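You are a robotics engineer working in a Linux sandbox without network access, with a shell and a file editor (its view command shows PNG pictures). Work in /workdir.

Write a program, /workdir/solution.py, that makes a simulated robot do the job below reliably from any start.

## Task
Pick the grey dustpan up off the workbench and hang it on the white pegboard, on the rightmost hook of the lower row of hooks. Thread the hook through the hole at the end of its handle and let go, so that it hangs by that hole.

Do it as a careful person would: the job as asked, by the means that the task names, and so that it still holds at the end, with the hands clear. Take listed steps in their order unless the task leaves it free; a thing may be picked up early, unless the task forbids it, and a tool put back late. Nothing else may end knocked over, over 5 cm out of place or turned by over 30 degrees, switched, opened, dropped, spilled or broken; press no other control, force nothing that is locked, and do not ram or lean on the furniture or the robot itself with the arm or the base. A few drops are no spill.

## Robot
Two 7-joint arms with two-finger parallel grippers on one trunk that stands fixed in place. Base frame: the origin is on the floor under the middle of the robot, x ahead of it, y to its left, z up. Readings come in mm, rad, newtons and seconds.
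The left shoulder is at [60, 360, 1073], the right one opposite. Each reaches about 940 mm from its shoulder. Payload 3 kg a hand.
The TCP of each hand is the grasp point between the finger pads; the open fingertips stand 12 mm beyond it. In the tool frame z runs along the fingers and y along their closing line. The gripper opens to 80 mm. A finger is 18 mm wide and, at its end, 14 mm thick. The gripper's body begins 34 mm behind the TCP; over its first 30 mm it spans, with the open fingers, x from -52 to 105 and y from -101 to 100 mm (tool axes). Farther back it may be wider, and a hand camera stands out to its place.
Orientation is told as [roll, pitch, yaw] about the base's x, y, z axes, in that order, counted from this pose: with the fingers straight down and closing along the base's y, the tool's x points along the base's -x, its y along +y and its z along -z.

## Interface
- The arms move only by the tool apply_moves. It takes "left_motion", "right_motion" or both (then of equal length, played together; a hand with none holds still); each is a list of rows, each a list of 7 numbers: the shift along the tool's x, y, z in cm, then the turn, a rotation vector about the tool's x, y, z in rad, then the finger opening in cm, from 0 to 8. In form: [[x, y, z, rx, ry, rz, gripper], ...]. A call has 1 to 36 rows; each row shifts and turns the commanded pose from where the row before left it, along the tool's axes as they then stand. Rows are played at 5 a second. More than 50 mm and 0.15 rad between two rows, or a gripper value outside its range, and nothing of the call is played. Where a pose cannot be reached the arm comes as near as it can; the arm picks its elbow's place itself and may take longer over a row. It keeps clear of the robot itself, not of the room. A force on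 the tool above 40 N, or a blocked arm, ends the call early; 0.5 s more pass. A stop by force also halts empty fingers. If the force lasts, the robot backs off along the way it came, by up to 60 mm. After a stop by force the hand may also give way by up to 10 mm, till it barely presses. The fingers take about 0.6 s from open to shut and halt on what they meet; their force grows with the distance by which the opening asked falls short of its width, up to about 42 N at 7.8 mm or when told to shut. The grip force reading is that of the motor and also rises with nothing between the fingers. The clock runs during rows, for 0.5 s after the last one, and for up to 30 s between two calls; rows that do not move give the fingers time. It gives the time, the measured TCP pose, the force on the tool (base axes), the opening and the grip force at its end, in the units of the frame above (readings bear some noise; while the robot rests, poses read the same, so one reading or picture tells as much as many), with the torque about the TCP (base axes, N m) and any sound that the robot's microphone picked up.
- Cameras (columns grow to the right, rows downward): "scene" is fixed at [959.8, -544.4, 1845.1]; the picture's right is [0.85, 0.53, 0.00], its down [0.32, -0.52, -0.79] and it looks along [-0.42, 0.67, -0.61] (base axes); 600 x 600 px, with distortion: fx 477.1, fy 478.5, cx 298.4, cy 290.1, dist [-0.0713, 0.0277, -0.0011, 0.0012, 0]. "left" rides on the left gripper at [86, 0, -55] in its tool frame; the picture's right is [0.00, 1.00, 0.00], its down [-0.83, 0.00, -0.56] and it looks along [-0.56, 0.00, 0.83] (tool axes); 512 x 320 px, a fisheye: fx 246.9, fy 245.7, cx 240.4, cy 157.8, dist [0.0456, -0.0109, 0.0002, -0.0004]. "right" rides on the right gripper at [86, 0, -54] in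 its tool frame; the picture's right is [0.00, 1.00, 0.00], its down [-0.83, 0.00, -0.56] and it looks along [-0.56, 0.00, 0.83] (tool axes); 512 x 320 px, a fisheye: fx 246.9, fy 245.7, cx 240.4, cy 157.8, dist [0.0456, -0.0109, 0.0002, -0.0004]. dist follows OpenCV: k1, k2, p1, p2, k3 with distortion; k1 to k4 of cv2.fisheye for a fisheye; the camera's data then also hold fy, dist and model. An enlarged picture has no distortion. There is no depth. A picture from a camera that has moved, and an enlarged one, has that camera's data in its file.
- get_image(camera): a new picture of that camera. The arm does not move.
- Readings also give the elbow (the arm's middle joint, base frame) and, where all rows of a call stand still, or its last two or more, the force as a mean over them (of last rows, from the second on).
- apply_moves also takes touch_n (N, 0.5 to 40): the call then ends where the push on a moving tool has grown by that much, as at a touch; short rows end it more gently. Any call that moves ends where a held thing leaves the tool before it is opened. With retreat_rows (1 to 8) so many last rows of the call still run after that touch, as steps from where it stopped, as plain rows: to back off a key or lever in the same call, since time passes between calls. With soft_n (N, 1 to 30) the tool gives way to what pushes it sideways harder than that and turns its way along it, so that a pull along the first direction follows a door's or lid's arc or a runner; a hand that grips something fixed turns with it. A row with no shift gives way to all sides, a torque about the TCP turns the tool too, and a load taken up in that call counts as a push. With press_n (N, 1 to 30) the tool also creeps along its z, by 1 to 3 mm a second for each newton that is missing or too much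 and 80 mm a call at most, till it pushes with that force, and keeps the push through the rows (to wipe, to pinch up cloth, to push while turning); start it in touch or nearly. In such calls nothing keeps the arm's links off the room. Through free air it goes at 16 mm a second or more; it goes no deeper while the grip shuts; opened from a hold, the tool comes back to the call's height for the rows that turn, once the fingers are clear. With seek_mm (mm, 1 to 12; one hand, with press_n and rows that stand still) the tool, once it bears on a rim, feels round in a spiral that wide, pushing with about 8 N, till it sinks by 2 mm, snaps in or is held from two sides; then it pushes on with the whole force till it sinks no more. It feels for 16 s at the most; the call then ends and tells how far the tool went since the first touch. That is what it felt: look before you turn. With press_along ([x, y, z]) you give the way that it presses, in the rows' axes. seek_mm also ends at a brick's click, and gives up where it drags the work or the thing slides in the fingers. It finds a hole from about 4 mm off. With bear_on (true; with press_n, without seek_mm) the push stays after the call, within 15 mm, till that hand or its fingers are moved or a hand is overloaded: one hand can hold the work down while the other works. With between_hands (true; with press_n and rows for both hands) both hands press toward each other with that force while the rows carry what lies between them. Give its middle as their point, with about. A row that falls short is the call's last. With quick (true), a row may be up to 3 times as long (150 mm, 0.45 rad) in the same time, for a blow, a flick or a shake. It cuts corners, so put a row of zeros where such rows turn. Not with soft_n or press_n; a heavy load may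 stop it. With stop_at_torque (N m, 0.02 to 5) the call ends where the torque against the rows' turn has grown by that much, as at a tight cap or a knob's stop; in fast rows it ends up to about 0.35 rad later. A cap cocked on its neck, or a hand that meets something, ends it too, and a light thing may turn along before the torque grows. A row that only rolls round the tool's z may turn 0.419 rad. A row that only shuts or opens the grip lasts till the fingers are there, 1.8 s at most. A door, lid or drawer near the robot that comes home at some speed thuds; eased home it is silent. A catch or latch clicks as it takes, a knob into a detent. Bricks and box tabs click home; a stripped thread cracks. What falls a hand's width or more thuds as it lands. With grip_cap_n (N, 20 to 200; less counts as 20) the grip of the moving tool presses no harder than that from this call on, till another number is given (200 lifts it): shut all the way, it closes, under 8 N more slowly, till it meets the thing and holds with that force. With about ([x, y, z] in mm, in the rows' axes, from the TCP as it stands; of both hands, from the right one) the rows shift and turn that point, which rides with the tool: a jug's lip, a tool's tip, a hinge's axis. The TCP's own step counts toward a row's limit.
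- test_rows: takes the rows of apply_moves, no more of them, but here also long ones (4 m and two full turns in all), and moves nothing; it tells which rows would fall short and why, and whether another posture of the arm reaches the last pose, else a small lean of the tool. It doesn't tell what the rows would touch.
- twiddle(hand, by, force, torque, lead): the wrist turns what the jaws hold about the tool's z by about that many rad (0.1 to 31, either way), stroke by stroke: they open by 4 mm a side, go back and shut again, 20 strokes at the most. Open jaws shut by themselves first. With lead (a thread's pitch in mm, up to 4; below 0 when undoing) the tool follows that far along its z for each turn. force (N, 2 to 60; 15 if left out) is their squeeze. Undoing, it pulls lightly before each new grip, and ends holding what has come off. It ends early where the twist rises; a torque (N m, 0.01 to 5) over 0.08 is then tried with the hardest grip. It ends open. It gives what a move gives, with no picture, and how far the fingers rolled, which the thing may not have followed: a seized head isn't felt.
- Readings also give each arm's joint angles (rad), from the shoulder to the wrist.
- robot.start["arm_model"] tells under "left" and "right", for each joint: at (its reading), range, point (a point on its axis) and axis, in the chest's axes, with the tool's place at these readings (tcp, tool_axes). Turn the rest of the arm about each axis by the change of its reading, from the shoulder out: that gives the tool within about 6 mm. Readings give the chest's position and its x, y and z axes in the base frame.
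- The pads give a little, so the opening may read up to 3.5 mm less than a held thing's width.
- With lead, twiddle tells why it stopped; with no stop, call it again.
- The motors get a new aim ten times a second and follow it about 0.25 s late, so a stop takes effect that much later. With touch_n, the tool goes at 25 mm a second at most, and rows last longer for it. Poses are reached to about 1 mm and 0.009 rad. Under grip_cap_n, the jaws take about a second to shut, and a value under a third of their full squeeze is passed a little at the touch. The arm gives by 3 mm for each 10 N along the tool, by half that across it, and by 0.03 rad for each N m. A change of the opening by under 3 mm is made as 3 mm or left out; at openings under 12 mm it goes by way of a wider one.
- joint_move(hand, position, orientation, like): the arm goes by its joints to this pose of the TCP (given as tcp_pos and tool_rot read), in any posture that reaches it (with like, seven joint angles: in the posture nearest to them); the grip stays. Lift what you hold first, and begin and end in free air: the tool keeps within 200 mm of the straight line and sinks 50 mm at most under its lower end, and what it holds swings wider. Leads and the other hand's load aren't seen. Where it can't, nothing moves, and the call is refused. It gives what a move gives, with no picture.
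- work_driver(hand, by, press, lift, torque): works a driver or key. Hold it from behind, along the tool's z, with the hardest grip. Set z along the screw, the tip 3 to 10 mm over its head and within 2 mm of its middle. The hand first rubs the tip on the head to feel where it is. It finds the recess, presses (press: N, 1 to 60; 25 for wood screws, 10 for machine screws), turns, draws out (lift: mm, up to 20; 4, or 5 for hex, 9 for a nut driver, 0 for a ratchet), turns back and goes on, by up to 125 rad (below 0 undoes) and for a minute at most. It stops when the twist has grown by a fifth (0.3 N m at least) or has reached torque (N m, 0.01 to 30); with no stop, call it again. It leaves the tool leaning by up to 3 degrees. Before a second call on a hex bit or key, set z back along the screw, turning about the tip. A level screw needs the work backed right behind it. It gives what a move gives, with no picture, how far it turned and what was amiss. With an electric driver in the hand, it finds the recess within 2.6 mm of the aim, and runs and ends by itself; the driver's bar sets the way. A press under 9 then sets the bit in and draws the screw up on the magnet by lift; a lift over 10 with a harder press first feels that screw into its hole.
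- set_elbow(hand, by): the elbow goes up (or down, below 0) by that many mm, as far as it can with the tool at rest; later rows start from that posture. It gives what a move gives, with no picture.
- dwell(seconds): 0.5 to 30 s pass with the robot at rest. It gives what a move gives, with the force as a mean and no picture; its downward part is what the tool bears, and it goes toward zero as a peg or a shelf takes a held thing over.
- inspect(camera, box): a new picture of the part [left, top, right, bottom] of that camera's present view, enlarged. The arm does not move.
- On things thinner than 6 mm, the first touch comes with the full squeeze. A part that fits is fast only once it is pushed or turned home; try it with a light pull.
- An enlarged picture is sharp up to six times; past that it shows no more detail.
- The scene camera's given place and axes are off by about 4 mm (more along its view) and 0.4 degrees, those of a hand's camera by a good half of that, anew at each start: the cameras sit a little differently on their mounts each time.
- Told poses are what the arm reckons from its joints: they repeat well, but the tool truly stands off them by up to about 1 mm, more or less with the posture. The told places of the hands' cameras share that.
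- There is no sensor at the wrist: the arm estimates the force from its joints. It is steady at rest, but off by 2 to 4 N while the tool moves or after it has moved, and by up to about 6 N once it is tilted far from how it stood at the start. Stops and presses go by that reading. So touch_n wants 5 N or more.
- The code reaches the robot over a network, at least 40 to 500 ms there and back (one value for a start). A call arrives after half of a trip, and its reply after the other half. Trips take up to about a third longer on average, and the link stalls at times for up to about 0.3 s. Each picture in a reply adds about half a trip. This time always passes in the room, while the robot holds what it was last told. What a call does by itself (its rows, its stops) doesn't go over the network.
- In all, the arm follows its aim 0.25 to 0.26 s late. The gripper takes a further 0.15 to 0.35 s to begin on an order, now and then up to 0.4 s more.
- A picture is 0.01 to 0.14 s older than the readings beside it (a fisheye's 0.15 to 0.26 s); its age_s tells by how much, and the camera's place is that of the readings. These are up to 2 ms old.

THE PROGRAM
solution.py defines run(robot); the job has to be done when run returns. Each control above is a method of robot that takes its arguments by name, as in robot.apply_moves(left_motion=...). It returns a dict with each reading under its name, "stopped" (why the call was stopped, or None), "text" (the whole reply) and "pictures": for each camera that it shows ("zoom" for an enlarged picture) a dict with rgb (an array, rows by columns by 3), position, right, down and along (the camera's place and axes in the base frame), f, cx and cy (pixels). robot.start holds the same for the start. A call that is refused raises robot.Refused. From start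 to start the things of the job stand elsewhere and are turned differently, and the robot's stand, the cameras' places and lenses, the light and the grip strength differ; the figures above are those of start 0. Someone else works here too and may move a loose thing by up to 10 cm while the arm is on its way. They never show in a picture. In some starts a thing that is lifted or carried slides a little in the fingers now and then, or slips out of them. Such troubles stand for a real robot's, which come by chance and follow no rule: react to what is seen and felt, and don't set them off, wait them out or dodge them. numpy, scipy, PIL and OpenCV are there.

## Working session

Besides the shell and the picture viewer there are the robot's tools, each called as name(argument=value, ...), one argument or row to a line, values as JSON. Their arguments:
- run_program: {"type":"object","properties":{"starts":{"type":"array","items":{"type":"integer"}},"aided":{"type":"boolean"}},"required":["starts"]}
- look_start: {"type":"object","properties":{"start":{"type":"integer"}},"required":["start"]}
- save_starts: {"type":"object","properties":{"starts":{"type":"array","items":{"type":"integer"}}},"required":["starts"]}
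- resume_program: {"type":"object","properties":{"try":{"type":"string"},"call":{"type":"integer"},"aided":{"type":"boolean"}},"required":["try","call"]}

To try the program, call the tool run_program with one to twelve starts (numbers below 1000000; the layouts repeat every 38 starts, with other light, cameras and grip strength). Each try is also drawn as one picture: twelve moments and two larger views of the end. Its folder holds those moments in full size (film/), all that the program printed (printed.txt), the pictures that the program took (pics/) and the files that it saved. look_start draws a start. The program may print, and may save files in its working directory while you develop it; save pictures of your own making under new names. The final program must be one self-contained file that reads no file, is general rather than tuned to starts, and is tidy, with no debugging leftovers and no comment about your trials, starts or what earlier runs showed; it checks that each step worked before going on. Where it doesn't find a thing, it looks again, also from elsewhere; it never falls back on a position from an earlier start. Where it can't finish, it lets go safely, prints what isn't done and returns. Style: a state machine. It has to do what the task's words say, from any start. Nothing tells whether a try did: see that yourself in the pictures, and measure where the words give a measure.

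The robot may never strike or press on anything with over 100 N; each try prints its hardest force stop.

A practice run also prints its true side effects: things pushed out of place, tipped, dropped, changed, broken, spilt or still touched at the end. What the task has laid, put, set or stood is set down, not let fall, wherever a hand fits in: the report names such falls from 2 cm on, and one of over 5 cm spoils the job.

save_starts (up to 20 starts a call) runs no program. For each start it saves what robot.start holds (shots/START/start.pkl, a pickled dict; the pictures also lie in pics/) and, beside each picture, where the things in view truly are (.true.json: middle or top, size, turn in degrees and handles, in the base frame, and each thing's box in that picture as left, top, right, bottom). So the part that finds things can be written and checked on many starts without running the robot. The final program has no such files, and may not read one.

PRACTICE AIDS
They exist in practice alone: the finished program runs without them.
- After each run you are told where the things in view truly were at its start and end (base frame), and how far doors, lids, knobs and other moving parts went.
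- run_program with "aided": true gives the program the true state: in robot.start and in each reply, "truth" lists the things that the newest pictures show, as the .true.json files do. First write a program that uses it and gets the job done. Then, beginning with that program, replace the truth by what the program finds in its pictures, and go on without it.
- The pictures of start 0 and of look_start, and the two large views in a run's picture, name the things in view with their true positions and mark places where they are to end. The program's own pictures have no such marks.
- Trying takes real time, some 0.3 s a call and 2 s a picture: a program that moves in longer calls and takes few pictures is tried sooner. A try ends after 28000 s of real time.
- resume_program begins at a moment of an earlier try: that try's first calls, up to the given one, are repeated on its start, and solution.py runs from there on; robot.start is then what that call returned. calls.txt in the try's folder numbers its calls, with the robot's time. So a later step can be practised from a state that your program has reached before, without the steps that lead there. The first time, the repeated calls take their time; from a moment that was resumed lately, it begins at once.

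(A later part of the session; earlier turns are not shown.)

```bash
cd /workdir && ls -la src dev && cat src/10_geometry.py src/20_shapes.py
```

```text
dev:
total 3040
drwxr-xr-x 2 agent agent   4096 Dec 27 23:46 .
drwxr-xr-x 8 agent agent   4096 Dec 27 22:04 ..
-rw-r--r-- 1 agent agent 199764 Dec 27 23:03 a.jpg
-rw-r--r-- 1 agent agent   5628 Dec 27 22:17 aided.py
-rw-r--r-- 1 agent agent   3181 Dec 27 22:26 aided0.py
-rw-r--r-- 1 agent agent   2061 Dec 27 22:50 env.py
-rw-r--r-- 1 agent agent   5944 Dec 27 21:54 lib.py
-rw-r--r-- 1 agent agent    612 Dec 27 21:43 m.py
-rw-r--r-- 1 agent agent   1042 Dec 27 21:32 sheet.py
-rw-r--r-- 1 agent agent 876049 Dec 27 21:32 sheet0.jpg
-rw-r--r-- 1 agent agent 865289 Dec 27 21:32 sheet1.jpg
-rw-r--r-- 1 agent agent 833804 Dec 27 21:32 sheet2.jpg
-rw-r--r-- 1 agent agent 175022 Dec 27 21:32 sheet3.jpg
-rw-r--r-- 1 agent agent    861 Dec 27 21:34 t1.py
-rw-r--r-- 1 agent agent   1363 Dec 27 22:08 t10.py
-rw-r--r-- 1 agent agent   1046 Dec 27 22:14 t11.py
-rw-r--r-- 1 agent agent    814 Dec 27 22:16 t12.py
-rw-r--r-- 1 agent agent   2375 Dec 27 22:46 t13.py
-rw-r--r-- 1 agent agent   1779 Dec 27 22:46 t14.py
-rw-r--r-- 1 agent agent   2175 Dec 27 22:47 t15.py
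-rw-r--r-- 1 agent agent    573 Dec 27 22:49 t16.py
-rw-r--r-- 1 agent agent    536 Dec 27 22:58 t17.py
-rw-r--r-- 1 agent agent    667 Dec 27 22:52 t18.py
-rw-r--r-- 1 agent agent   1374 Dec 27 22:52 t19.py
-rw-r--r-- 1 agent agent    794 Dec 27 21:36 t2.py
-rw-r--r-- 1 agent agent   2162 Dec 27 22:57 t20.py
-rw-r--r-- 1 agent agent    851 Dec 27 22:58 t21.py
-rw-r--r-- 1 agent agent    759 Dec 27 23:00 t22.py
-rw-r--r-- 1 agent agent    438 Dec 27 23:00 t23.py
-rw-r--r-- 1 agent agent    509 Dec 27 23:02 t24.py
-rw-r--r-- 1 agent agent   1561 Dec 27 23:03 t25.py
-rw-r--r-- 1 agent agent   1685 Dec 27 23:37 t26.py
-rw-r--r-- 1 agent agent   1088 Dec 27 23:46 t27.py
-rw-r--r-- 1 agent agent    879 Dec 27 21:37 t3.py
-rw-r--r-- 1 agent agent   2418 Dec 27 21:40 t4.py
-rw-r--r-- 1 agent agent   1039 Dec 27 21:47 t5.py
-rw-r--r-- 1 agent agent   1095 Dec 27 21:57 t6.py
-rw-r--r-- 1 agent agent   1874 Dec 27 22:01 t7.py
-rw-r--r-- 1 agent agent   1968 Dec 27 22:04 t8.py
-rw-r--r-- 1 agent agent    959 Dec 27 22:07 t9.py
-rw-r--r-- 1 agent agent   1519 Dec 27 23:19 x.py

src:
total 92
drwxr-xr-x 2 agent agent  4096 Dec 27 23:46 .
drwxr-xr-x 8 agent agent  4096 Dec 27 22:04 ..
-rw-r--r-- 1 agent agent  2637 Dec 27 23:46 10_geometry.py
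-rw-r--r-- 1 agent agent  4723 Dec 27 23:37 20_shapes.py
-rw-r--r-- 1 agent agent  4945 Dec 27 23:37 30_arm.py
-rw-r--r-- 1 agent agent  6358 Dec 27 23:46 40_plan.py
-rw-r--r-- 1 agent agent  4232 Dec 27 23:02 50_camera.py
-rw-r--r-- 1 agent agent  7441 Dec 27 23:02 55_edges.py
-rw-r--r-- 1 agent agent 19087 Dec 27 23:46 60_find.py
-rw-r--r-- 1 agent agent  6118 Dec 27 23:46 70_rig.py
-rw-r--r-- 1 agent agent  9555 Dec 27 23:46 75_room.py
import copy
from collections import Counter, namedtuple
from functools import cached_property

import cv2
import numpy as np
from scipy import ndimage, optimize, spatial
from scipy.spatial.transform import Rotation

# Lengths are in mm and angles in rad. A pose is a 4 x 4 matrix.

X, Y, Z = np.eye(3)
DEG = np.pi / 180
HANDS = ("left", "right")


# ------------------------------------------------------------------ geometry

def unit(v):
    v = np.asarray(v, float)
    return v / np.maximum(np.linalg.norm(v, axis=-1, keepdims=True), 1e-12)


def pose(rot=None, pos=None):
    m = np.eye(4)
    if rot is not None:
        m[:3, :3] = rot
    if pos is not None:
        m[:3, 3] = pos
    return m


def shift(x, y, z):
    return pose(pos=(x, y, z))


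def turn(axis, angle):
    return pose(Rotation.from_rotvec(np.asarray(axis, float) * angle).as_matrix())


def inverse(m):
    return pose(m[:3, :3].T, -m[:3, :3].T @ m[:3, 3])


def apply(m, points):
    return np.asarray(points, float) @ m[:3, :3].T + m[:3, 3]


def rotvec(rot):
    return Rotation.from_matrix(rot).as_rotvec()


def orthonormal(rot):
    u, _, vt = np.linalg.svd(rot)
    return u @ vt


def gap(a, b):
    """The distance and the angle between two poses."""
    return np.linalg.norm(a[:3, 3] - b[:3, 3]), np.linalg.norm(rotvec(a[:3, :3].T @ b[:3, :3]))


def between(a, b, step, angle):
    """Poses along the straight way from a (left out) to b, at most so far apart."""
    dist, ang = gap(a, b)
    count = max(1, int(np.ceil(max(dist / step, ang / angle) - 1e-6)))
    part = np.arange(1, count + 1)[:, None] / count
    out = np.tile(np.eye(4), (count, 1, 1))
    out[:, :3, :3] = a[:3, :3] @ Rotation.from_rotvec(part * rotvec(a[:3, :3].T @ b[:3, :3])).as_matrix()
    out[:, :3, 3] = a[:3, 3] + part * (b[:3, 3] - a[:3, 3])
    return out


def lattice(xs, ys, zs):
    return np.stack(np.meshgrid(xs, ys, zs, indexing="ij"), -1).reshape(-1, 3).astype(float)


def balls(points, radius):
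    points = np.asarray(points, float).reshape(-1, 3)
    return np.c_[points, np.full(len(points), float(radius))]


def box_distance(points, boxes):
    """Signed distance from points to the nearest of the boxes (x0, x1, y0, y1, z0, z1)."""
    nearest = np.full(points.shape[:-1], np.inf, np.float32)
    points = points.astype(np.float32)
    for box in boxes:
        d = [np.maximum(box[2 * i] - points[..., i], points[..., i] - box[2 * i + 1]) for i in range(3)]
        outside = np.sqrt(sum(np.maximum(e, 0) ** 2 for e in d))
        nearest = np.minimum(nearest, outside + np.minimum(np.maximum(np.maximum(d[0], d[1]), d[2]), 0))
    return nearest


# ------------------------------------------------------------------ shapes of the things

BENCH_TOP = 880.0

# Dustpan frame: origin in the middle of the hole, x toward the handle's end, z along the hole,
# on the open side.
PAN_FLOOR = -52.0
PAN_BACK, PAN_LIP, PAN_HALF, PAN_RIM = -111.7, -326.6, 121.0, -2.0
PAN_RUBBER = -282.3
PAN_MIDDLE = np.array([160.0, 0, 0])
PAN_WEIGHT = np.array([-193.0, 0, -36])
HANDLE_SLOPE = 0.093
HOLE, HOLE_DEPTH = 4.1, 10.2
PAN_BALLS = np.vstack([
    balls(lattice(np.linspace(-140, -240, 4), np.linspace(-98, 98, 7), [-27]), 28),
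    balls(lattice([-275, -315], np.linspace(-110, 110, 9), [-42]), 15),
    balls([(x, 0, x * HANDLE_SLOPE) for x in (3, -17, -37)], 12)])
PAN_BOXES = [(PAN_LIP, PAN_BACK, -PAN_HALF, PAN_HALF, PAN_FLOOR, PAN_RIM), (PAN_BACK, 16, -11, 11, -22, 10)]

# Board and hook frames: x to the right, y into the wall, z up. The hook's origin is the bend of its
# right prong.
WIRE = 2.4
PRONG_GAP = 22.0
TIP_LENGTH, TIP_RISE = 20.1, 65.5 * DEG
TIP = TIP_LENGTH * np.array([0, -np.cos(TIP_RISE), np.sin(TIP_RISE)])
ROOT = np.array([0, 79.0, -5.0])
HOOK_OUT = 84.0

# Board frame: the wall, the space far to the left that is not looked at, and what stands out of the board.
WALL_BOXES = [(-3000, 3000, -3, 400, -1500, 1500), (-3000, -875, -2000, 400, -1500, 1500)]
HOOKS_BOX = (-875, 0, -HOOK_OUT - 14, 0, 60, 900)

# Hook frame: the shelf and the hooks to its left, and the hooks above it.
NEIGHBOUR_BOXES = [(-800, -104, -14, HOOK_OUT, -215, 60), (-800, 60, -14, HOOK_OUT, 180, 600)]

# Drill frame: origin on the bench under the spindle, y from the drill's front toward its column.
# Its green foot and head, its bulky grey parts, and the room that its slim parts take.
DRILL_GREEN = [(-100, 100, -109, 196, 0, 35), (-48, 48, -47, 192, 275, 410)]
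DRILL_GREY = [(-96, 96, -102, 102, 35, 66), (-52, 52, -48, 276, 412, 468), (-50, 50, 188, 282, 275, 412)]
DRILL_BOXES = DRILL_GREEN + DRILL_GREY + [
    (-96, 96, 76, 98, 66, 96), (-26, 26, 120, 172, 35, 275), (-20, 20, -20, 20, 115, 275),
    (-20, 20, 130, 180, 468, 492), (-40, -5, -64, -46, 300, 340), (48, 95, -10, 62, 315, 400),
    (65, 105, -62, 10, 375, 450), (70, 112, -122, -55, 435, 500)]

# Base frame: the robot's own stand, and the space behind and beside it that it has no view of.
STAND_BOXES = [(-200, 200, -520, 520, 0, 745), (-200, 10, -110, 110, 745, 1550)]
UNSEEN_BOXES = [(-2000, -330, -2000, 2000, 0, 3000), (-2000, 2000, -2000, -760, 0, 3000)]


def grip_on_handle(along, lean):
    """The tool in the dustpan frame: across the handle, camera over the hole, leaning to the pan."""
    return shift(along, 0, along * HANDLE_SLOPE - 1) @ turn(Y, -lean) @ pose(np.diag([1.0, -1.0, -1.0]))


def lean_of(grip):
    return np.arctan2(grip[0, 2], -grip[2, 2])


# The dustpan pivots in the fingers where its weight acts on a longer lever than this, for each newton of grip.
LEVER_PER_NEWTON = 4.0


def least_tilt(grip, lever):
    """How far the dustpan has to hang down from level for its weight to act on no more than this lever."""
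    back, _, down = grip[:3, 3] - PAN_WEIGHT
    return max(np.arccos(min(lever / np.hypot(back, down), 1)) - np.arctan2(down, back), 0.0)


def raising(tilt):
    """Poses of the dustpan, from where it lies: the handle goes up round the lip, then all of it rises."""
    lip = shift(PAN_LIP, 0, PAN_FLOOR)
    arc = [lip @ turn(Y, -angle) @ inverse(lip) for angle in np.linspace(0, tilt, 2 + int(tilt / 0.15))[1:]]
    return arc + [shift(0, 0, height) @ arc[-1] for height in (30, 60)]


# The dustpan is turned aside on the hook so that its tray passes the end of the shelf.
ASIDE = 12 * DEG
SQUARE_TO_TIP = 90 * DEG - TIP_RISE
MOST_SWING = 15 * DEG

# The way of the hole round the bend: swing in degrees, y and z from the bend.
ROUND_THE_BEND = np.array([(0, -4.4, 9.0), (8, -2.7, 6.3), (14, -1.7, 4.8), (22, -0.6, 3.6), (31, 1.3, 2.2),
                           (39, 3.2, 1.2), (47, 5.5, 0.5), (53, 10.0, 0.0), (54, 14.0, -0.1)])


def on_hook(place, swing, aside=ASIDE):
    """The dustpan in the hook frame: hole at place, swung down from being square to the tip."""
    return pose(pos=place) @ turn(X, SQUARE_TO_TIP + swing) @ turn(Z, 90 * DEG + aside)


def before_hook(swing):
    return on_hook(TIP + (0, -60, 45), swing)


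def over_tip(height, swing):
    """The hole's middle so high over the tip, with the wire's line centred in the part that it meets."""
    met = np.clip(HOLE_DEPTH / 2 - height, 0, HOLE_DEPTH)
    below = (HOLE_DEPTH - met) / 2
    return on_hook(TIP + (height - below) * unit(TIP), swing) @ shift(0, 0, below)


def threading(swing):
    return [on_hook((0, y, z), max(angle * DEG, swing)) for angle, y, z in ROUND_THE_BEND]
```

```bash
cd /workdir && cat src/30_arm.py src/40_plan.py
```

```text
# ------------------------------------------------------------------ the arms

FINGERS_DOWN = np.diag([-1.0, 1.0, -1.0])

# Balls that cover each link, from the shoulder, with all joints at zero: (link, centre, radius).
LINK_BALLS = [
    (0, (0, 0, -180), 68), (0, (0, 0, -100), 68), (0, (0, -55, 0), 64), (1, (0, 55, 0), 64),
    (1, (0, 20, 85), 62), (1, (0, 0, 160), 60), (2, (0, 0, 235), 60), (2, (45, 35, 285), 60),
    (2, (82, 55, 316), 58), (3, (82, -50, 316), 58), (3, (45, -30, 360), 60), (3, (0, 0, 415), 60),
    (4, (0, 0, 480), 58), (4, (0, 45, 545), 46), (4, (0, 80, 610), 40), (4, (0, 72, 700), 60),
    (5, (0, 0, 700), 54), (5, (-45, 0, 690), 54), (5, (-88, 0, 672), 54), (5, (-88, 0, 730), 52),
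    (6, (-88, 0, 780), 50)]
LINK_OF_BALL = np.array([b[0] for b in LINK_BALLS])

# The gripper's body and its camera, in the tool frame.
HAND_BALLS = np.vstack([
    balls(lattice([-10, 10], np.linspace(-91, 91, 13), [-44]), 12),
    balls(lattice([0], np.linspace(-80, 80, 9), [-66, -88]), 25),
    balls(lattice([-38], [-7, 7], [-54, -70]), 16),
    balls([(0, -72, -112), (-35, 35, -122), (-50, 64, -118), (50, 0, -85)], 26),
    balls([(90, 0, -66)], 30)])


def finger_balls(opening):
    tips = lattice([-3, 3], [opening / 2 + 7], [-6, 5])
    roots = lattice([0], [opening / 2 + 15], [-24])
    one = np.vstack([balls(tips, 8), balls(roots, 14)])
    return np.vstack([one, one * (1, -1, 1, 1)])


class Arm:
    """Kinematics of one arm, for many postures at once."""

    def __init__(self, start, hand):
        model = start["arm_model"][hand]
        chest = pose(np.array(start["chest axes"]).T, start["chest position"])
        self.limits = np.array(model["range"])
        self.points = apply(chest, model["point"])
        self.axes = unit(model["axis"]) @ chest[:3, :3].T
        self.tool = chest @ pose(orthonormal(np.array(model["tool_axes"]).T), model["tcp"])
        links = self.links(-np.array([model["at"]]))[0]
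        self.points = np.array([apply(m, p) for m, p in zip(links, self.points)])
        self.axes = np.einsum("jab,jb->ja", links[:, :3, :3], self.axes)
        self.tool = links[6] @ self.tool
        self.shoulder = self.points[0]
        self.balls = np.array([(*(self.shoulder + centre), radius) for _, centre, radius in LINK_BALLS])

    def links(self, q):
        """How each link has moved from its place at zero, for each row of q."""
        cross = np.cross(np.eye(3), self.axes[:, None])
        moves = np.tile(np.eye(4), q.shape + (1, 1))
        q = q[..., None, None]
        moves[..., :3, :3] += np.sin(q) * cross + (1 - np.cos(q)) * (cross @ cross)
        moves[..., :3, 3] = self.points - np.einsum("njab,jb->nja", moves[..., :3, :3], self.points)
        for j in range(1, 7):
            moves[:, j] = moves[:, j - 1] @ moves[:, j]
        return moves

    def solve(self, q, targets, rounds=4):
        """The postures reached from q by least joint motion, and whether they meet the targets."""
        q = np.array(q, float)
        for left in range(rounds, -1, -1):
            links = self.links(q)
            tool = links[:, 6] @ self.tool
            error = np.c_[(targets[:, :3, 3] - tool[:, :3, 3]) / 300,
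                          rotvec(targets[:, :3, :3] @ tool[:, :3, :3].transpose(0, 2, 1))]
            met = np.abs(error).max(1) < 3e-3
            if not left or met.all():
                return q, met
            axes = np.einsum("njab,jb->nja", links[..., :3, :3], self.axes)
            points = np.einsum("njab,jb->nja", links[..., :3, :3], self.points) + links[..., :3, 3]
            jac = np.concatenate([np.cross(axes, tool[:, None, :3, 3] - points) / 300, axes], 2)
            gram = jac.transpose(0, 2, 1) @ jac + 1e-3 * np.eye(6)
            step = (jac @ np.linalg.solve(gram, error[..., None]))[..., 0]
            step *= np.minimum(1, 0.35 / np.maximum(np.abs(step).max(1, keepdims=True), 1e-9))
            q = np.clip(q + step, self.limits[:, 0], self.limits[:, 1])

    def slack(self, q):
        """How far the nearest joint is from its stop."""
        return np.minimum(q - self.limits[:, 0], self.limits[:, 1] - q).min(-1)

    def awkwardness(self, q):
        """A cost for being near a stop, folded up tightly or much twisted."""
        excess = np.maximum(np.abs(q[..., 2:5]) - (1.8, 2.5, 2.0), 0)
        return excess @ (2, 3, 2) + 10 * np.maximum(0.3 - self.slack(q), 0)

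    def shape(self, q, in_tool):
        """The balls of the links, then those given in the tool frame, and the tool's poses."""
        links = self.links(np.atleast_2d(q))
        tool = links[:, 6] @ self.tool
        own = links[:, LINK_OF_BALL]
        centres = np.concatenate([
            np.einsum("nkab,kb->nka", own[..., :3, :3], self.balls[:, :3]) + own[..., :3, 3],
            in_tool[:, :3] @ tool[:, :3, :3].transpose(0, 2, 1) + tool[:, None, :3, 3]], 1)
        return centres, np.r_[self.balls[:, 3], in_tool[:, 3]], tool


# ------------------------------------------------------------------ planning

WIDE_BERTH, LEAST_BERTH = 50.0, 18.0
AMPLE = 25.0


class Space:
    """What one arm has to keep clear of, and its ways among these things."""

    def __init__(self, arm, obstacles, other, opening, load=None, lever=np.inf):
        self.arm = arm
        self.obstacles = [(inverse(frame), boxes) for frame, boxes in obstacles]
        self.other = other
        self.load, self.lever = load, lever
        self.in_tool = np.vstack([HAND_BALLS, finger_balls(opening)])
        self.load_from = len(LINK_BALLS) + len(self.in_tool)
        if load is not None:
            self.in_tool = np.vstack([self.in_tool, np.c_[apply(load, PAN_BALLS[:, :3]), PAN_BALLS[:, 3]]])
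        self.rng = np.random.default_rng(0)

    def clearances(self, q):
        """The room left round the links, the hand and the load, for each row of q."""
        centres, radii, _ = self.arm.shape(q, self.in_tool)
        links = len(LINK_BALLS)
        room = np.full(centres.shape[:2], 200.0)
        moving = centres[:, 4:]
        for into, boxes in self.obstacles:
            room[:, 4:] = np.minimum(room[:, 4:], box_distance(apply(into, moving), boxes) - radii[4:])

        def apart(a, b, b_radii):
            square = (a ** 2).sum(-1)[..., None] + (b ** 2).sum(-1)[..., None, :] - 2 * a @ np.swapaxes(b, -1, -2)
            return (np.sqrt(np.maximum(square, 0)) - b_radii).min(-1)

        room = np.minimum(room, apart(centres, self.other[:, :3], self.other[:, 3]) - radii - 15)
        upper, wrist = np.searchsorted(LINK_OF_BALL, (4, 5))
        room[:, wrist:] = np.minimum(room[:, wrist:], apart(
            centres[:, wrist:], centres[:, :upper], radii[:upper]) - radii[wrist:] - 15)
        load = room[:, self.load_from:].min(1) if len(radii) > self.load_from else np.full(len(room), 200.0)
        return room[:, :links].min(1), room[:, links:self.load_from].min(1), load

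    def clearance(self, q):
        return np.minimum.reduce(self.clearances(q))

    def postures(self, targets, seeds=10, near=None):
        """Postures that reach each target: the index of the target, and the posture."""
        index = np.repeat(np.arange(len(targets)), seeds)
        targets = np.asarray(targets)[index]
        away = targets[:, :3, 3] - self.arm.shoulder
        sense = self.arm.axes[0, 2]
        swivel = self.rng.uniform(-1.3, 1.3, len(index))
        q = np.tile([0, 0.2, 0, 1.5, 0, 1.5, 0], (len(index), 1))
        q[:, 0] = sense * np.arctan2(away[:, 1], away[:, 0]) + swivel
        q[:, 2] = -swivel
        q[:, 1] += self.rng.uniform(-0.7, 0.5, len(index))
        q[:, 4] = self.rng.uniform(-1, 1, len(index))
        q[:, 6] = self.rng.uniform(*self.arm.limits[6], len(index))
        if near is not None:
            q[::seeds] = near
        q, met = self.arm.solve(q, targets, 30)
        return index[met], q[met]

    def trace(self, q, ways):
        """Follows straight ways (one for all, or one for each row of q), as the arm does. Gives the last
        postures and each way's margin: the least room left at the joints' stops and round the arm."""
        ways = np.broadcast_to(ways, (len(q), *np.shape(ways)[-3:]))
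        margin = self.margin(q)
        for targets in np.swapaxes(ways, 0, 1):
            q, met = self.arm.solve(q, targets, 6)
            margin = np.where(met, np.minimum(margin, self.margin(q)), -AMPLE)
        return q, margin

    def margin(self, q):
        links, hand, load = self.clearances(q)
        return np.minimum.reduce([100 * self.arm.slack(q), links - 10, 1.5 * hand, load + 25]).clip(-AMPLE, AMPLE)

    def route(self, start, goal):
        """Postures from start to goal whose straight joins keep clear of everything, or None."""
        ends = self.clearance(np.array([start, goal]))
        parts = (np.arange(6) + 0.5)[:, None] / 6

        def cost(vias):
            paths = np.concatenate([np.tile(start, (len(vias), 1, 1)), vias, np.tile(goal, (len(vias), 1, 1))], 1)
            steps = np.diff(paths, axis=1)
            lengths = np.linalg.norm(steps, axis=2)
            q = (paths[:, :-1, None] + parts * steps[:, :, None]).reshape(-1, 7)
            short = np.maximum(WIDE_BERTH - self.clearance(q), 0) / 15
            trouble = (short ** 2 + self.tipping(q)).reshape(len(vias), -1, len(parts)).mean(2)
            return (lengths ** 2).sum(1) * 4 / max(np.linalg.norm(goal - start), 0.5) + (trouble * (lengths + 0.2)).sum(1)

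        def clear(path):
            q = np.vstack([np.linspace(a, b, 2 + int(np.abs(b - a).max() / 0.02)) for a, b in zip(path, path[1:])])
            needed = np.minimum.reduce([np.full(len(q), LEAST_BERTH),
                                        ends[0] - 3 + 40 * np.abs(q - start).max(1),
                                        ends[1] - 3 + 40 * np.abs(q - goal).max(1)])
            return (self.clearance(q) > needed).all()

        straight = np.linspace(start, goal, 25)
        if (self.clearance(straight).min() > min(WIDE_BERTH, ends.min() - 3)
                and not self.tipping(straight).any() and clear([start, goal])):
            return np.array([start, goal])
        best = np.linspace(start, goal, 5)[1:-1]
        reach = np.clip(np.linalg.norm(goal - start) / 4, 0.15, 0.6)
        for attempt in range(18):
            spread = reach * (1, 0.5, 0.25)[attempt % 3]
            noise = self.rng.normal(size=(24, 1, 7)) * [[0.7], [1], [0.7]] + 0.5 * self.rng.normal(size=(24, 3, 7))
            tried = np.clip(best + spread * noise * self.rng.uniform(0, 1, (24, 1, 7)),
                            self.arm.limits[:, 0] + 0.08, self.arm.limits[:, 1] - 0.08)
            tried[0] = best
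            best = tried[cost(tried).argmin()]
            path = np.vstack([start, best, goal])
            if attempt >= 5 and attempt % 3 == 2 and clear(path):
                return path
        return None

    def tipping(self, q):
        """A cost for holding the load so that it may pivot in the fingers, or with its open side down."""
        if self.load is None:
            return np.zeros(len(q))
        up = (self.arm.links(q)[:, 6] @ self.arm.tool)[:, 2, :3]
        lever = np.abs(np.cross(apply(self.load, PAN_WEIGHT), up)[:, 1])
        return 40 * np.maximum(lever / self.lever - 0.72, 0) + 5 * np.maximum(0.3 - up @ self.load[:3, 2], 0)
```

```bash
cd /workdir && cat src/50_camera.py src/55_edges.py
```

```text
# ------------------------------------------------------------------ pictures

HAND_EYE = pose(orthonormal(np.array([[0, 1, 0], [-0.83, 0, -0.56], [-0.56, 0, 0.83]]).T), (86, 0, -55))


class View:
    """One picture with its camera. The camera's x is the picture's right and its z the line of sight."""

    def __init__(self, picture, cover=np.zeros((0, 4)), mount_error=np.eye(4)):
        self.cover = cover
        self.rgb = np.asarray(picture["rgb"], np.float32)
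        self.size = np.array(self.rgb.shape[1::-1])
        self.free = np.ones(self.rgb.shape[:2] + (1,), np.float32)
        axes = np.array([picture["right"], picture["down"], picture["along"]], float)
        self.pose = pose(orthonormal(axes.T), picture["position"]) @ mount_error
        self.focal = np.array([picture["f"], picture.get("fy") or picture["f"]])
        self.centre = np.array([picture["cx"], picture["cy"]])
        self.fisheye = picture.get("model") == "fisheye"
        self.dist = np.zeros(5) if picture.get("dist") is None else np.array(picture["dist"], float)

    @property
    def place(self):
        return self.pose[:3, 3]

    @cached_property
    def slopes(self):
        return slopes(self.rgb, 1.3) * self.free

    def masked(self, free):
        """The same picture, of which only the pixels marked as free count."""
        view = copy.copy(self)
        view.free = free[..., None].astype(np.float32)
        view.slopes = self.slopes * view.free
        return view

    def hides(self, points):
        """Whether a part of the robot stands between the camera and each of the points."""
        sight = np.asarray(points, float) - self.place
        length = np.linalg.norm(sight, axis=-1, keepdims=True)
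        centres = self.cover[:, :3] - self.place
        along = sight / length @ centres.T
        return ((along > 0) & (along < length)
                & ((centres ** 2).sum(1) - along ** 2 < self.cover[:, 3] ** 2)).any(-1)

    def project(self, points):
        local = (np.asarray(points, float) - self.place) @ self.pose[:3, :3]
        across, depth = local[..., :2], local[..., 2:]
        if self.fisheye:
            radius = np.linalg.norm(across, axis=-1, keepdims=True) + 1e-9
            angle = np.minimum(np.arctan2(radius, depth), 1.7)
            flat = across / radius * angle * np.polyval([*self.dist[3::-1], 1], angle ** 2)
        else:
            flat = np.where(depth > 1, across / np.maximum(depth, 1), 30.0)
            if self.dist.any():
                k1, k2, p1, p2, k3 = self.dist
                x, y = flat[..., :1], flat[..., 1:]
                square = np.minimum(x * x + y * y, 2)
                flat = (flat * np.polyval([k3, k2, k1, 1], square) + 2 * flat * (p1 * y + p2 * x)
                        + square * (p2, p1))
        return flat * self.focal + self.centre

    def rays(self, pixels):
        pixels = np.ascontiguousarray(pixels, float).reshape(-1, 1, 2)
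        matrix = np.array([[self.focal[0], 0, self.centre[0]], [0, self.focal[1], self.centre[1]], [0, 0, 1]])
        undistort = cv2.fisheye.undistortPoints if self.fisheye else cv2.undistortPoints
        flat = undistort(pixels, matrix, self.dist).reshape(-1, 2)
        return unit(np.c_[flat, np.ones(len(flat))] @ self.pose[:3, :3].T)

    def inside(self, pixels, margin=1):
        return ((pixels >= margin) & (pixels <= self.size - 1 - margin)).all(-1)

    def shows(self, points, margin=1):
        return self.inside(self.project(points), margin)


def sample(image, pixels):
    """The image's values at pixels, in an array of their shape."""
    flat = pixels.reshape(-1, 2).astype(np.float32)
    padded = np.resize(flat, (len(flat) // 1024 + 1, 1024, 2))
    values = cv2.remap(image, padded, None, cv2.INTER_LINEAR, borderMode=cv2.BORDER_REPLICATE)
    return values.reshape(-1, *image.shape[2:])[:len(flat)].reshape(pixels.shape[:-1] + image.shape[2:])


def looking_at(target, place, up):
    """The tool's pose that has its camera at place, facing target, with the camera's side toward up."""
    along = unit(np.asarray(target, float) - place)
    right = unit(np.cross(along, up))
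    return pose(np.array([right, np.cross(along, right), along]).T, place) @ inverse(HAND_EYE)


# ------------------------------------------------------------------ fitting outlines to pictures

def edge(corners, step, facing=(0, 0, 0), radii=0.0):
    """Short pieces along a line: both ends' place and radii, and the side it can be seen from."""
    corners = np.asarray(corners, float)
    knots = np.c_[corners, np.broadcast_to(radii, corners.shape)]
    pieces = []
    for a, b in zip(knots, knots[1:]):
        ends = np.linspace(a, b, 1 + max(1, round(np.linalg.norm(b - a) / step)))
        pieces.append(np.c_[ends[:-1], ends[1:], np.tile(facing, (len(ends) - 1, 1))])
    return np.vstack(pieces)


def tube(corners, radii, step):
    """Both sides of a round bar."""
    return np.vstack([edge(corners, step, radii=side * np.asarray(radii)) for side in (1, -1)])


def seen_from(outline, place):
    """Both ends of each piece as a camera at place sees them, and whether the piece faces it."""
    ends = outline[:, :12].reshape(-1, 2, 6)
    centres, radii = ends[..., :3], ends[..., 3:]
    sight = centres[:, 0] - place
    stretched = radii * unit(np.cross(centres[:, 1] - centres[:, 0], sight))[:, None]
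    return centres + np.abs(radii) * unit(stretched), (outline[:, 12:] * sight).sum(1) <= 0


def drawn(outline, view, frame):
    """The pieces' middles and normals in the picture, and which of them are in view."""
    ends, facing = seen_from(outline, apply(inverse(frame), view.place))
    pixels = view.project(apply(frame, ends))
    middles, along = pixels.mean(1), pixels[:, 1] - pixels[:, 0]
    shown = (facing & view.inside(middles, 4) & (sample(view.free, middles)[:, 0] > 0.5)
             & ~view.hides(apply(frame, ends[:, 0])))
    return middles, unit(along)[:, ::-1] * (1, -1), shown


def slopes(rgb, blur):
    """The doubled direction of the edge at each pixel, scaled by its strength, and that strength."""
    smooth = cv2.GaussianBlur(np.log(rgb + 8), (0, 0), blur)
    dx, dy = (cv2.Sobel(smooth, -1, *order, scale=blur / 8) for order in ((1, 0), (0, 1)))
    return np.dstack([(dx * dx - dy * dy).mean(2), (2 * dx * dy).mean(2), (dx * dx + dy * dy).mean(2)])


FAINT_EDGE = 0.012


def edge_field(field, tolerance):
    """Like the directions of slopes, but all clear edges count alike, and so do near misses."""
    return cv2.GaussianBlur(field[..., :2] / (field[..., 2:] + FAINT_EDGE ** 2), (0, 0), tolerance)


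def doubled(normals):
    return np.stack([normals[..., 0] ** 2 - normals[..., 1] ** 2, 2 * normals[..., 0] * normals[..., 1]], -1)


def nearest_edges(view, middles, normals, reach):
    """For each piece, the offset of the likeliest edge that runs like it, and how clear that is (0 to 1)."""
    offsets = np.arange(-np.ceil(2 * reach + 1), np.ceil(2 * reach + 1) + 0.1, 0.5)
    field = sample(view.slopes, middles[:, None] + offsets[:, None] * normals[:, None])
    along = (field[..., :2] * doubled(normals)[:, None]).sum(-1)
    strength = np.sqrt(np.maximum(along, 0))
    clear = np.maximum(along / (field[..., 2] + FAINT_EDGE ** 2), 0) ** 2
    before, here, after = strength[:, :-2], strength[:, 1:-1], strength[:, 2:]
    worth = ((here >= before) & (here > after)) * clear[:, 1:-1] * np.exp(-0.5 * (offsets[1:-1] / reach) ** 2)
    best = np.arange(len(middles)), (worth * here ** 0.3).argmax(1)
    fine = 0.25 * (after - before)[best] / np.maximum((2 * here - before - after)[best], 1e-9)
    return offsets[1:-1][best[1]] + np.clip(fine, -0.25, 0.25), worth[best]


def fit_outline(outline, views, frames, spread, reaches, start=None):
    """Finds the parameters for which frames(parameters), one for each view, lay the outline on the
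    pictures' edges. spread is how far each may lie from zero, reaches how far to look for edges, in mm,
    round by round. Gives the parameters and, for each view, the share of the outline that is met."""
    spread = np.asarray(spread, float)
    values = np.zeros(len(spread)) if start is None else np.array(start, float)
    for reach in reaches:
        now = frames(values)
        nudged = [frames(values + 0.01 * change) for change in np.diag(spread)]
        rows, wanted, weights, shares = [], [], [], []
        for i, view in enumerate(views):
            middles, normals, shown = drawn(outline, view, now[i])
            if shown.sum() < 5:
                shares.append(0.0)
                continue
            part, middles, normals = outline[shown], middles[shown], normals[shown]
            per_mm = view.focal[0] / np.median(np.linalg.norm(apply(now[i], part[:, :3]) - view.place, axis=1))
            pixels = max(reach * per_mm, 1.2)
            offsets, worth = nearest_edges(view, middles, normals, pixels)
            ends = seen_from(part, apply(inverse(now[i]), view.place))[0]
            moved = np.array([view.project(apply(other[i], ends)).mean(1) for other in nudged]) - middles
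            rows.append((moved * normals).sum(-1).T * 100 / pixels)
            wanted.append(offsets / pixels)
            weights.append(worth)
            shares.append(worth.mean())
        if not rows:
            break
        rows, wanted, weights = np.vstack(rows), np.concatenate(wanted), np.concatenate(weights)
        step = np.zeros(len(spread))
        for scale in (2, 1, 0.5):
            heavy = rows.T * weights / (1 + ((wanted - rows @ step) / scale) ** 2)
            step = np.linalg.solve(heavy @ rows + np.eye(len(spread)), heavy @ wanted - values / spread)
        values = values + step * spread
    return values, np.array(shares)


def share_met(outline, view, frame, reach):
    return fit_outline(outline, [view], lambda _: [frame], [1], [reach])[1][0]


def best_shift(outline, view, frame, reach, pitch, depths=(0,)):
    """The shift of frame, up to reach across the line of sight and by one of depths along it, that
    lays the outline best on the picture's edges."""
    middle = apply(frame, outline[:, :3].mean(0))
    per_mm = view.focal[0] / np.linalg.norm(middle - view.place)
    field = edge_field(view.slopes, 0.7 * pitch * per_mm)
    steps = np.arange(-reach, reach + pitch / 2, pitch)
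    across = lattice(steps, steps, [0]) @ view.pose[:3, :3].T
    best = (-np.inf, np.zeros(3))
    for depth in depths:
        deeper = depth * unit(middle - view.place)
        middles, normals, shown = drawn(outline, view, pose(pos=deeper) @ frame)
        slides = view.project(middle + deeper + across) - view.project(middle + deeper)
        scores = (sample(field, slides[:, None] + middles[shown]) * doubled(normals[shown])).sum((1, 2))
        best = max(best, (scores.max(), deeper + across[scores.argmax()]), key=lambda found: found[0])
    return best[1]


def likeliest(outline, views, frames, tolerance):
    """The one of frames that lays the outline best on the pictures' edges, give or take so many mm."""
    scores = np.zeros(len(frames))
    for view in views:
        nearest = np.linalg.norm(apply(frames[0], outline[:, :3]) - view.place, axis=1).min()
        field = edge_field(view.slopes, tolerance * view.focal[0] / nearest)
        for i, frame in enumerate(frames):
            middles, normals, shown = drawn(outline, view, frame)
            scores[i] += (sample(field, middles[shown]) * doubled(normals[shown])).sum()
    return frames[scores.argmax()]


def nudge(values):
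    """A small motion: a shift and, if given, a rotation vector."""
    return pose(Rotation.from_rotvec(values[3:6]).as_matrix() if len(values) > 3 else None, values[:3])
```

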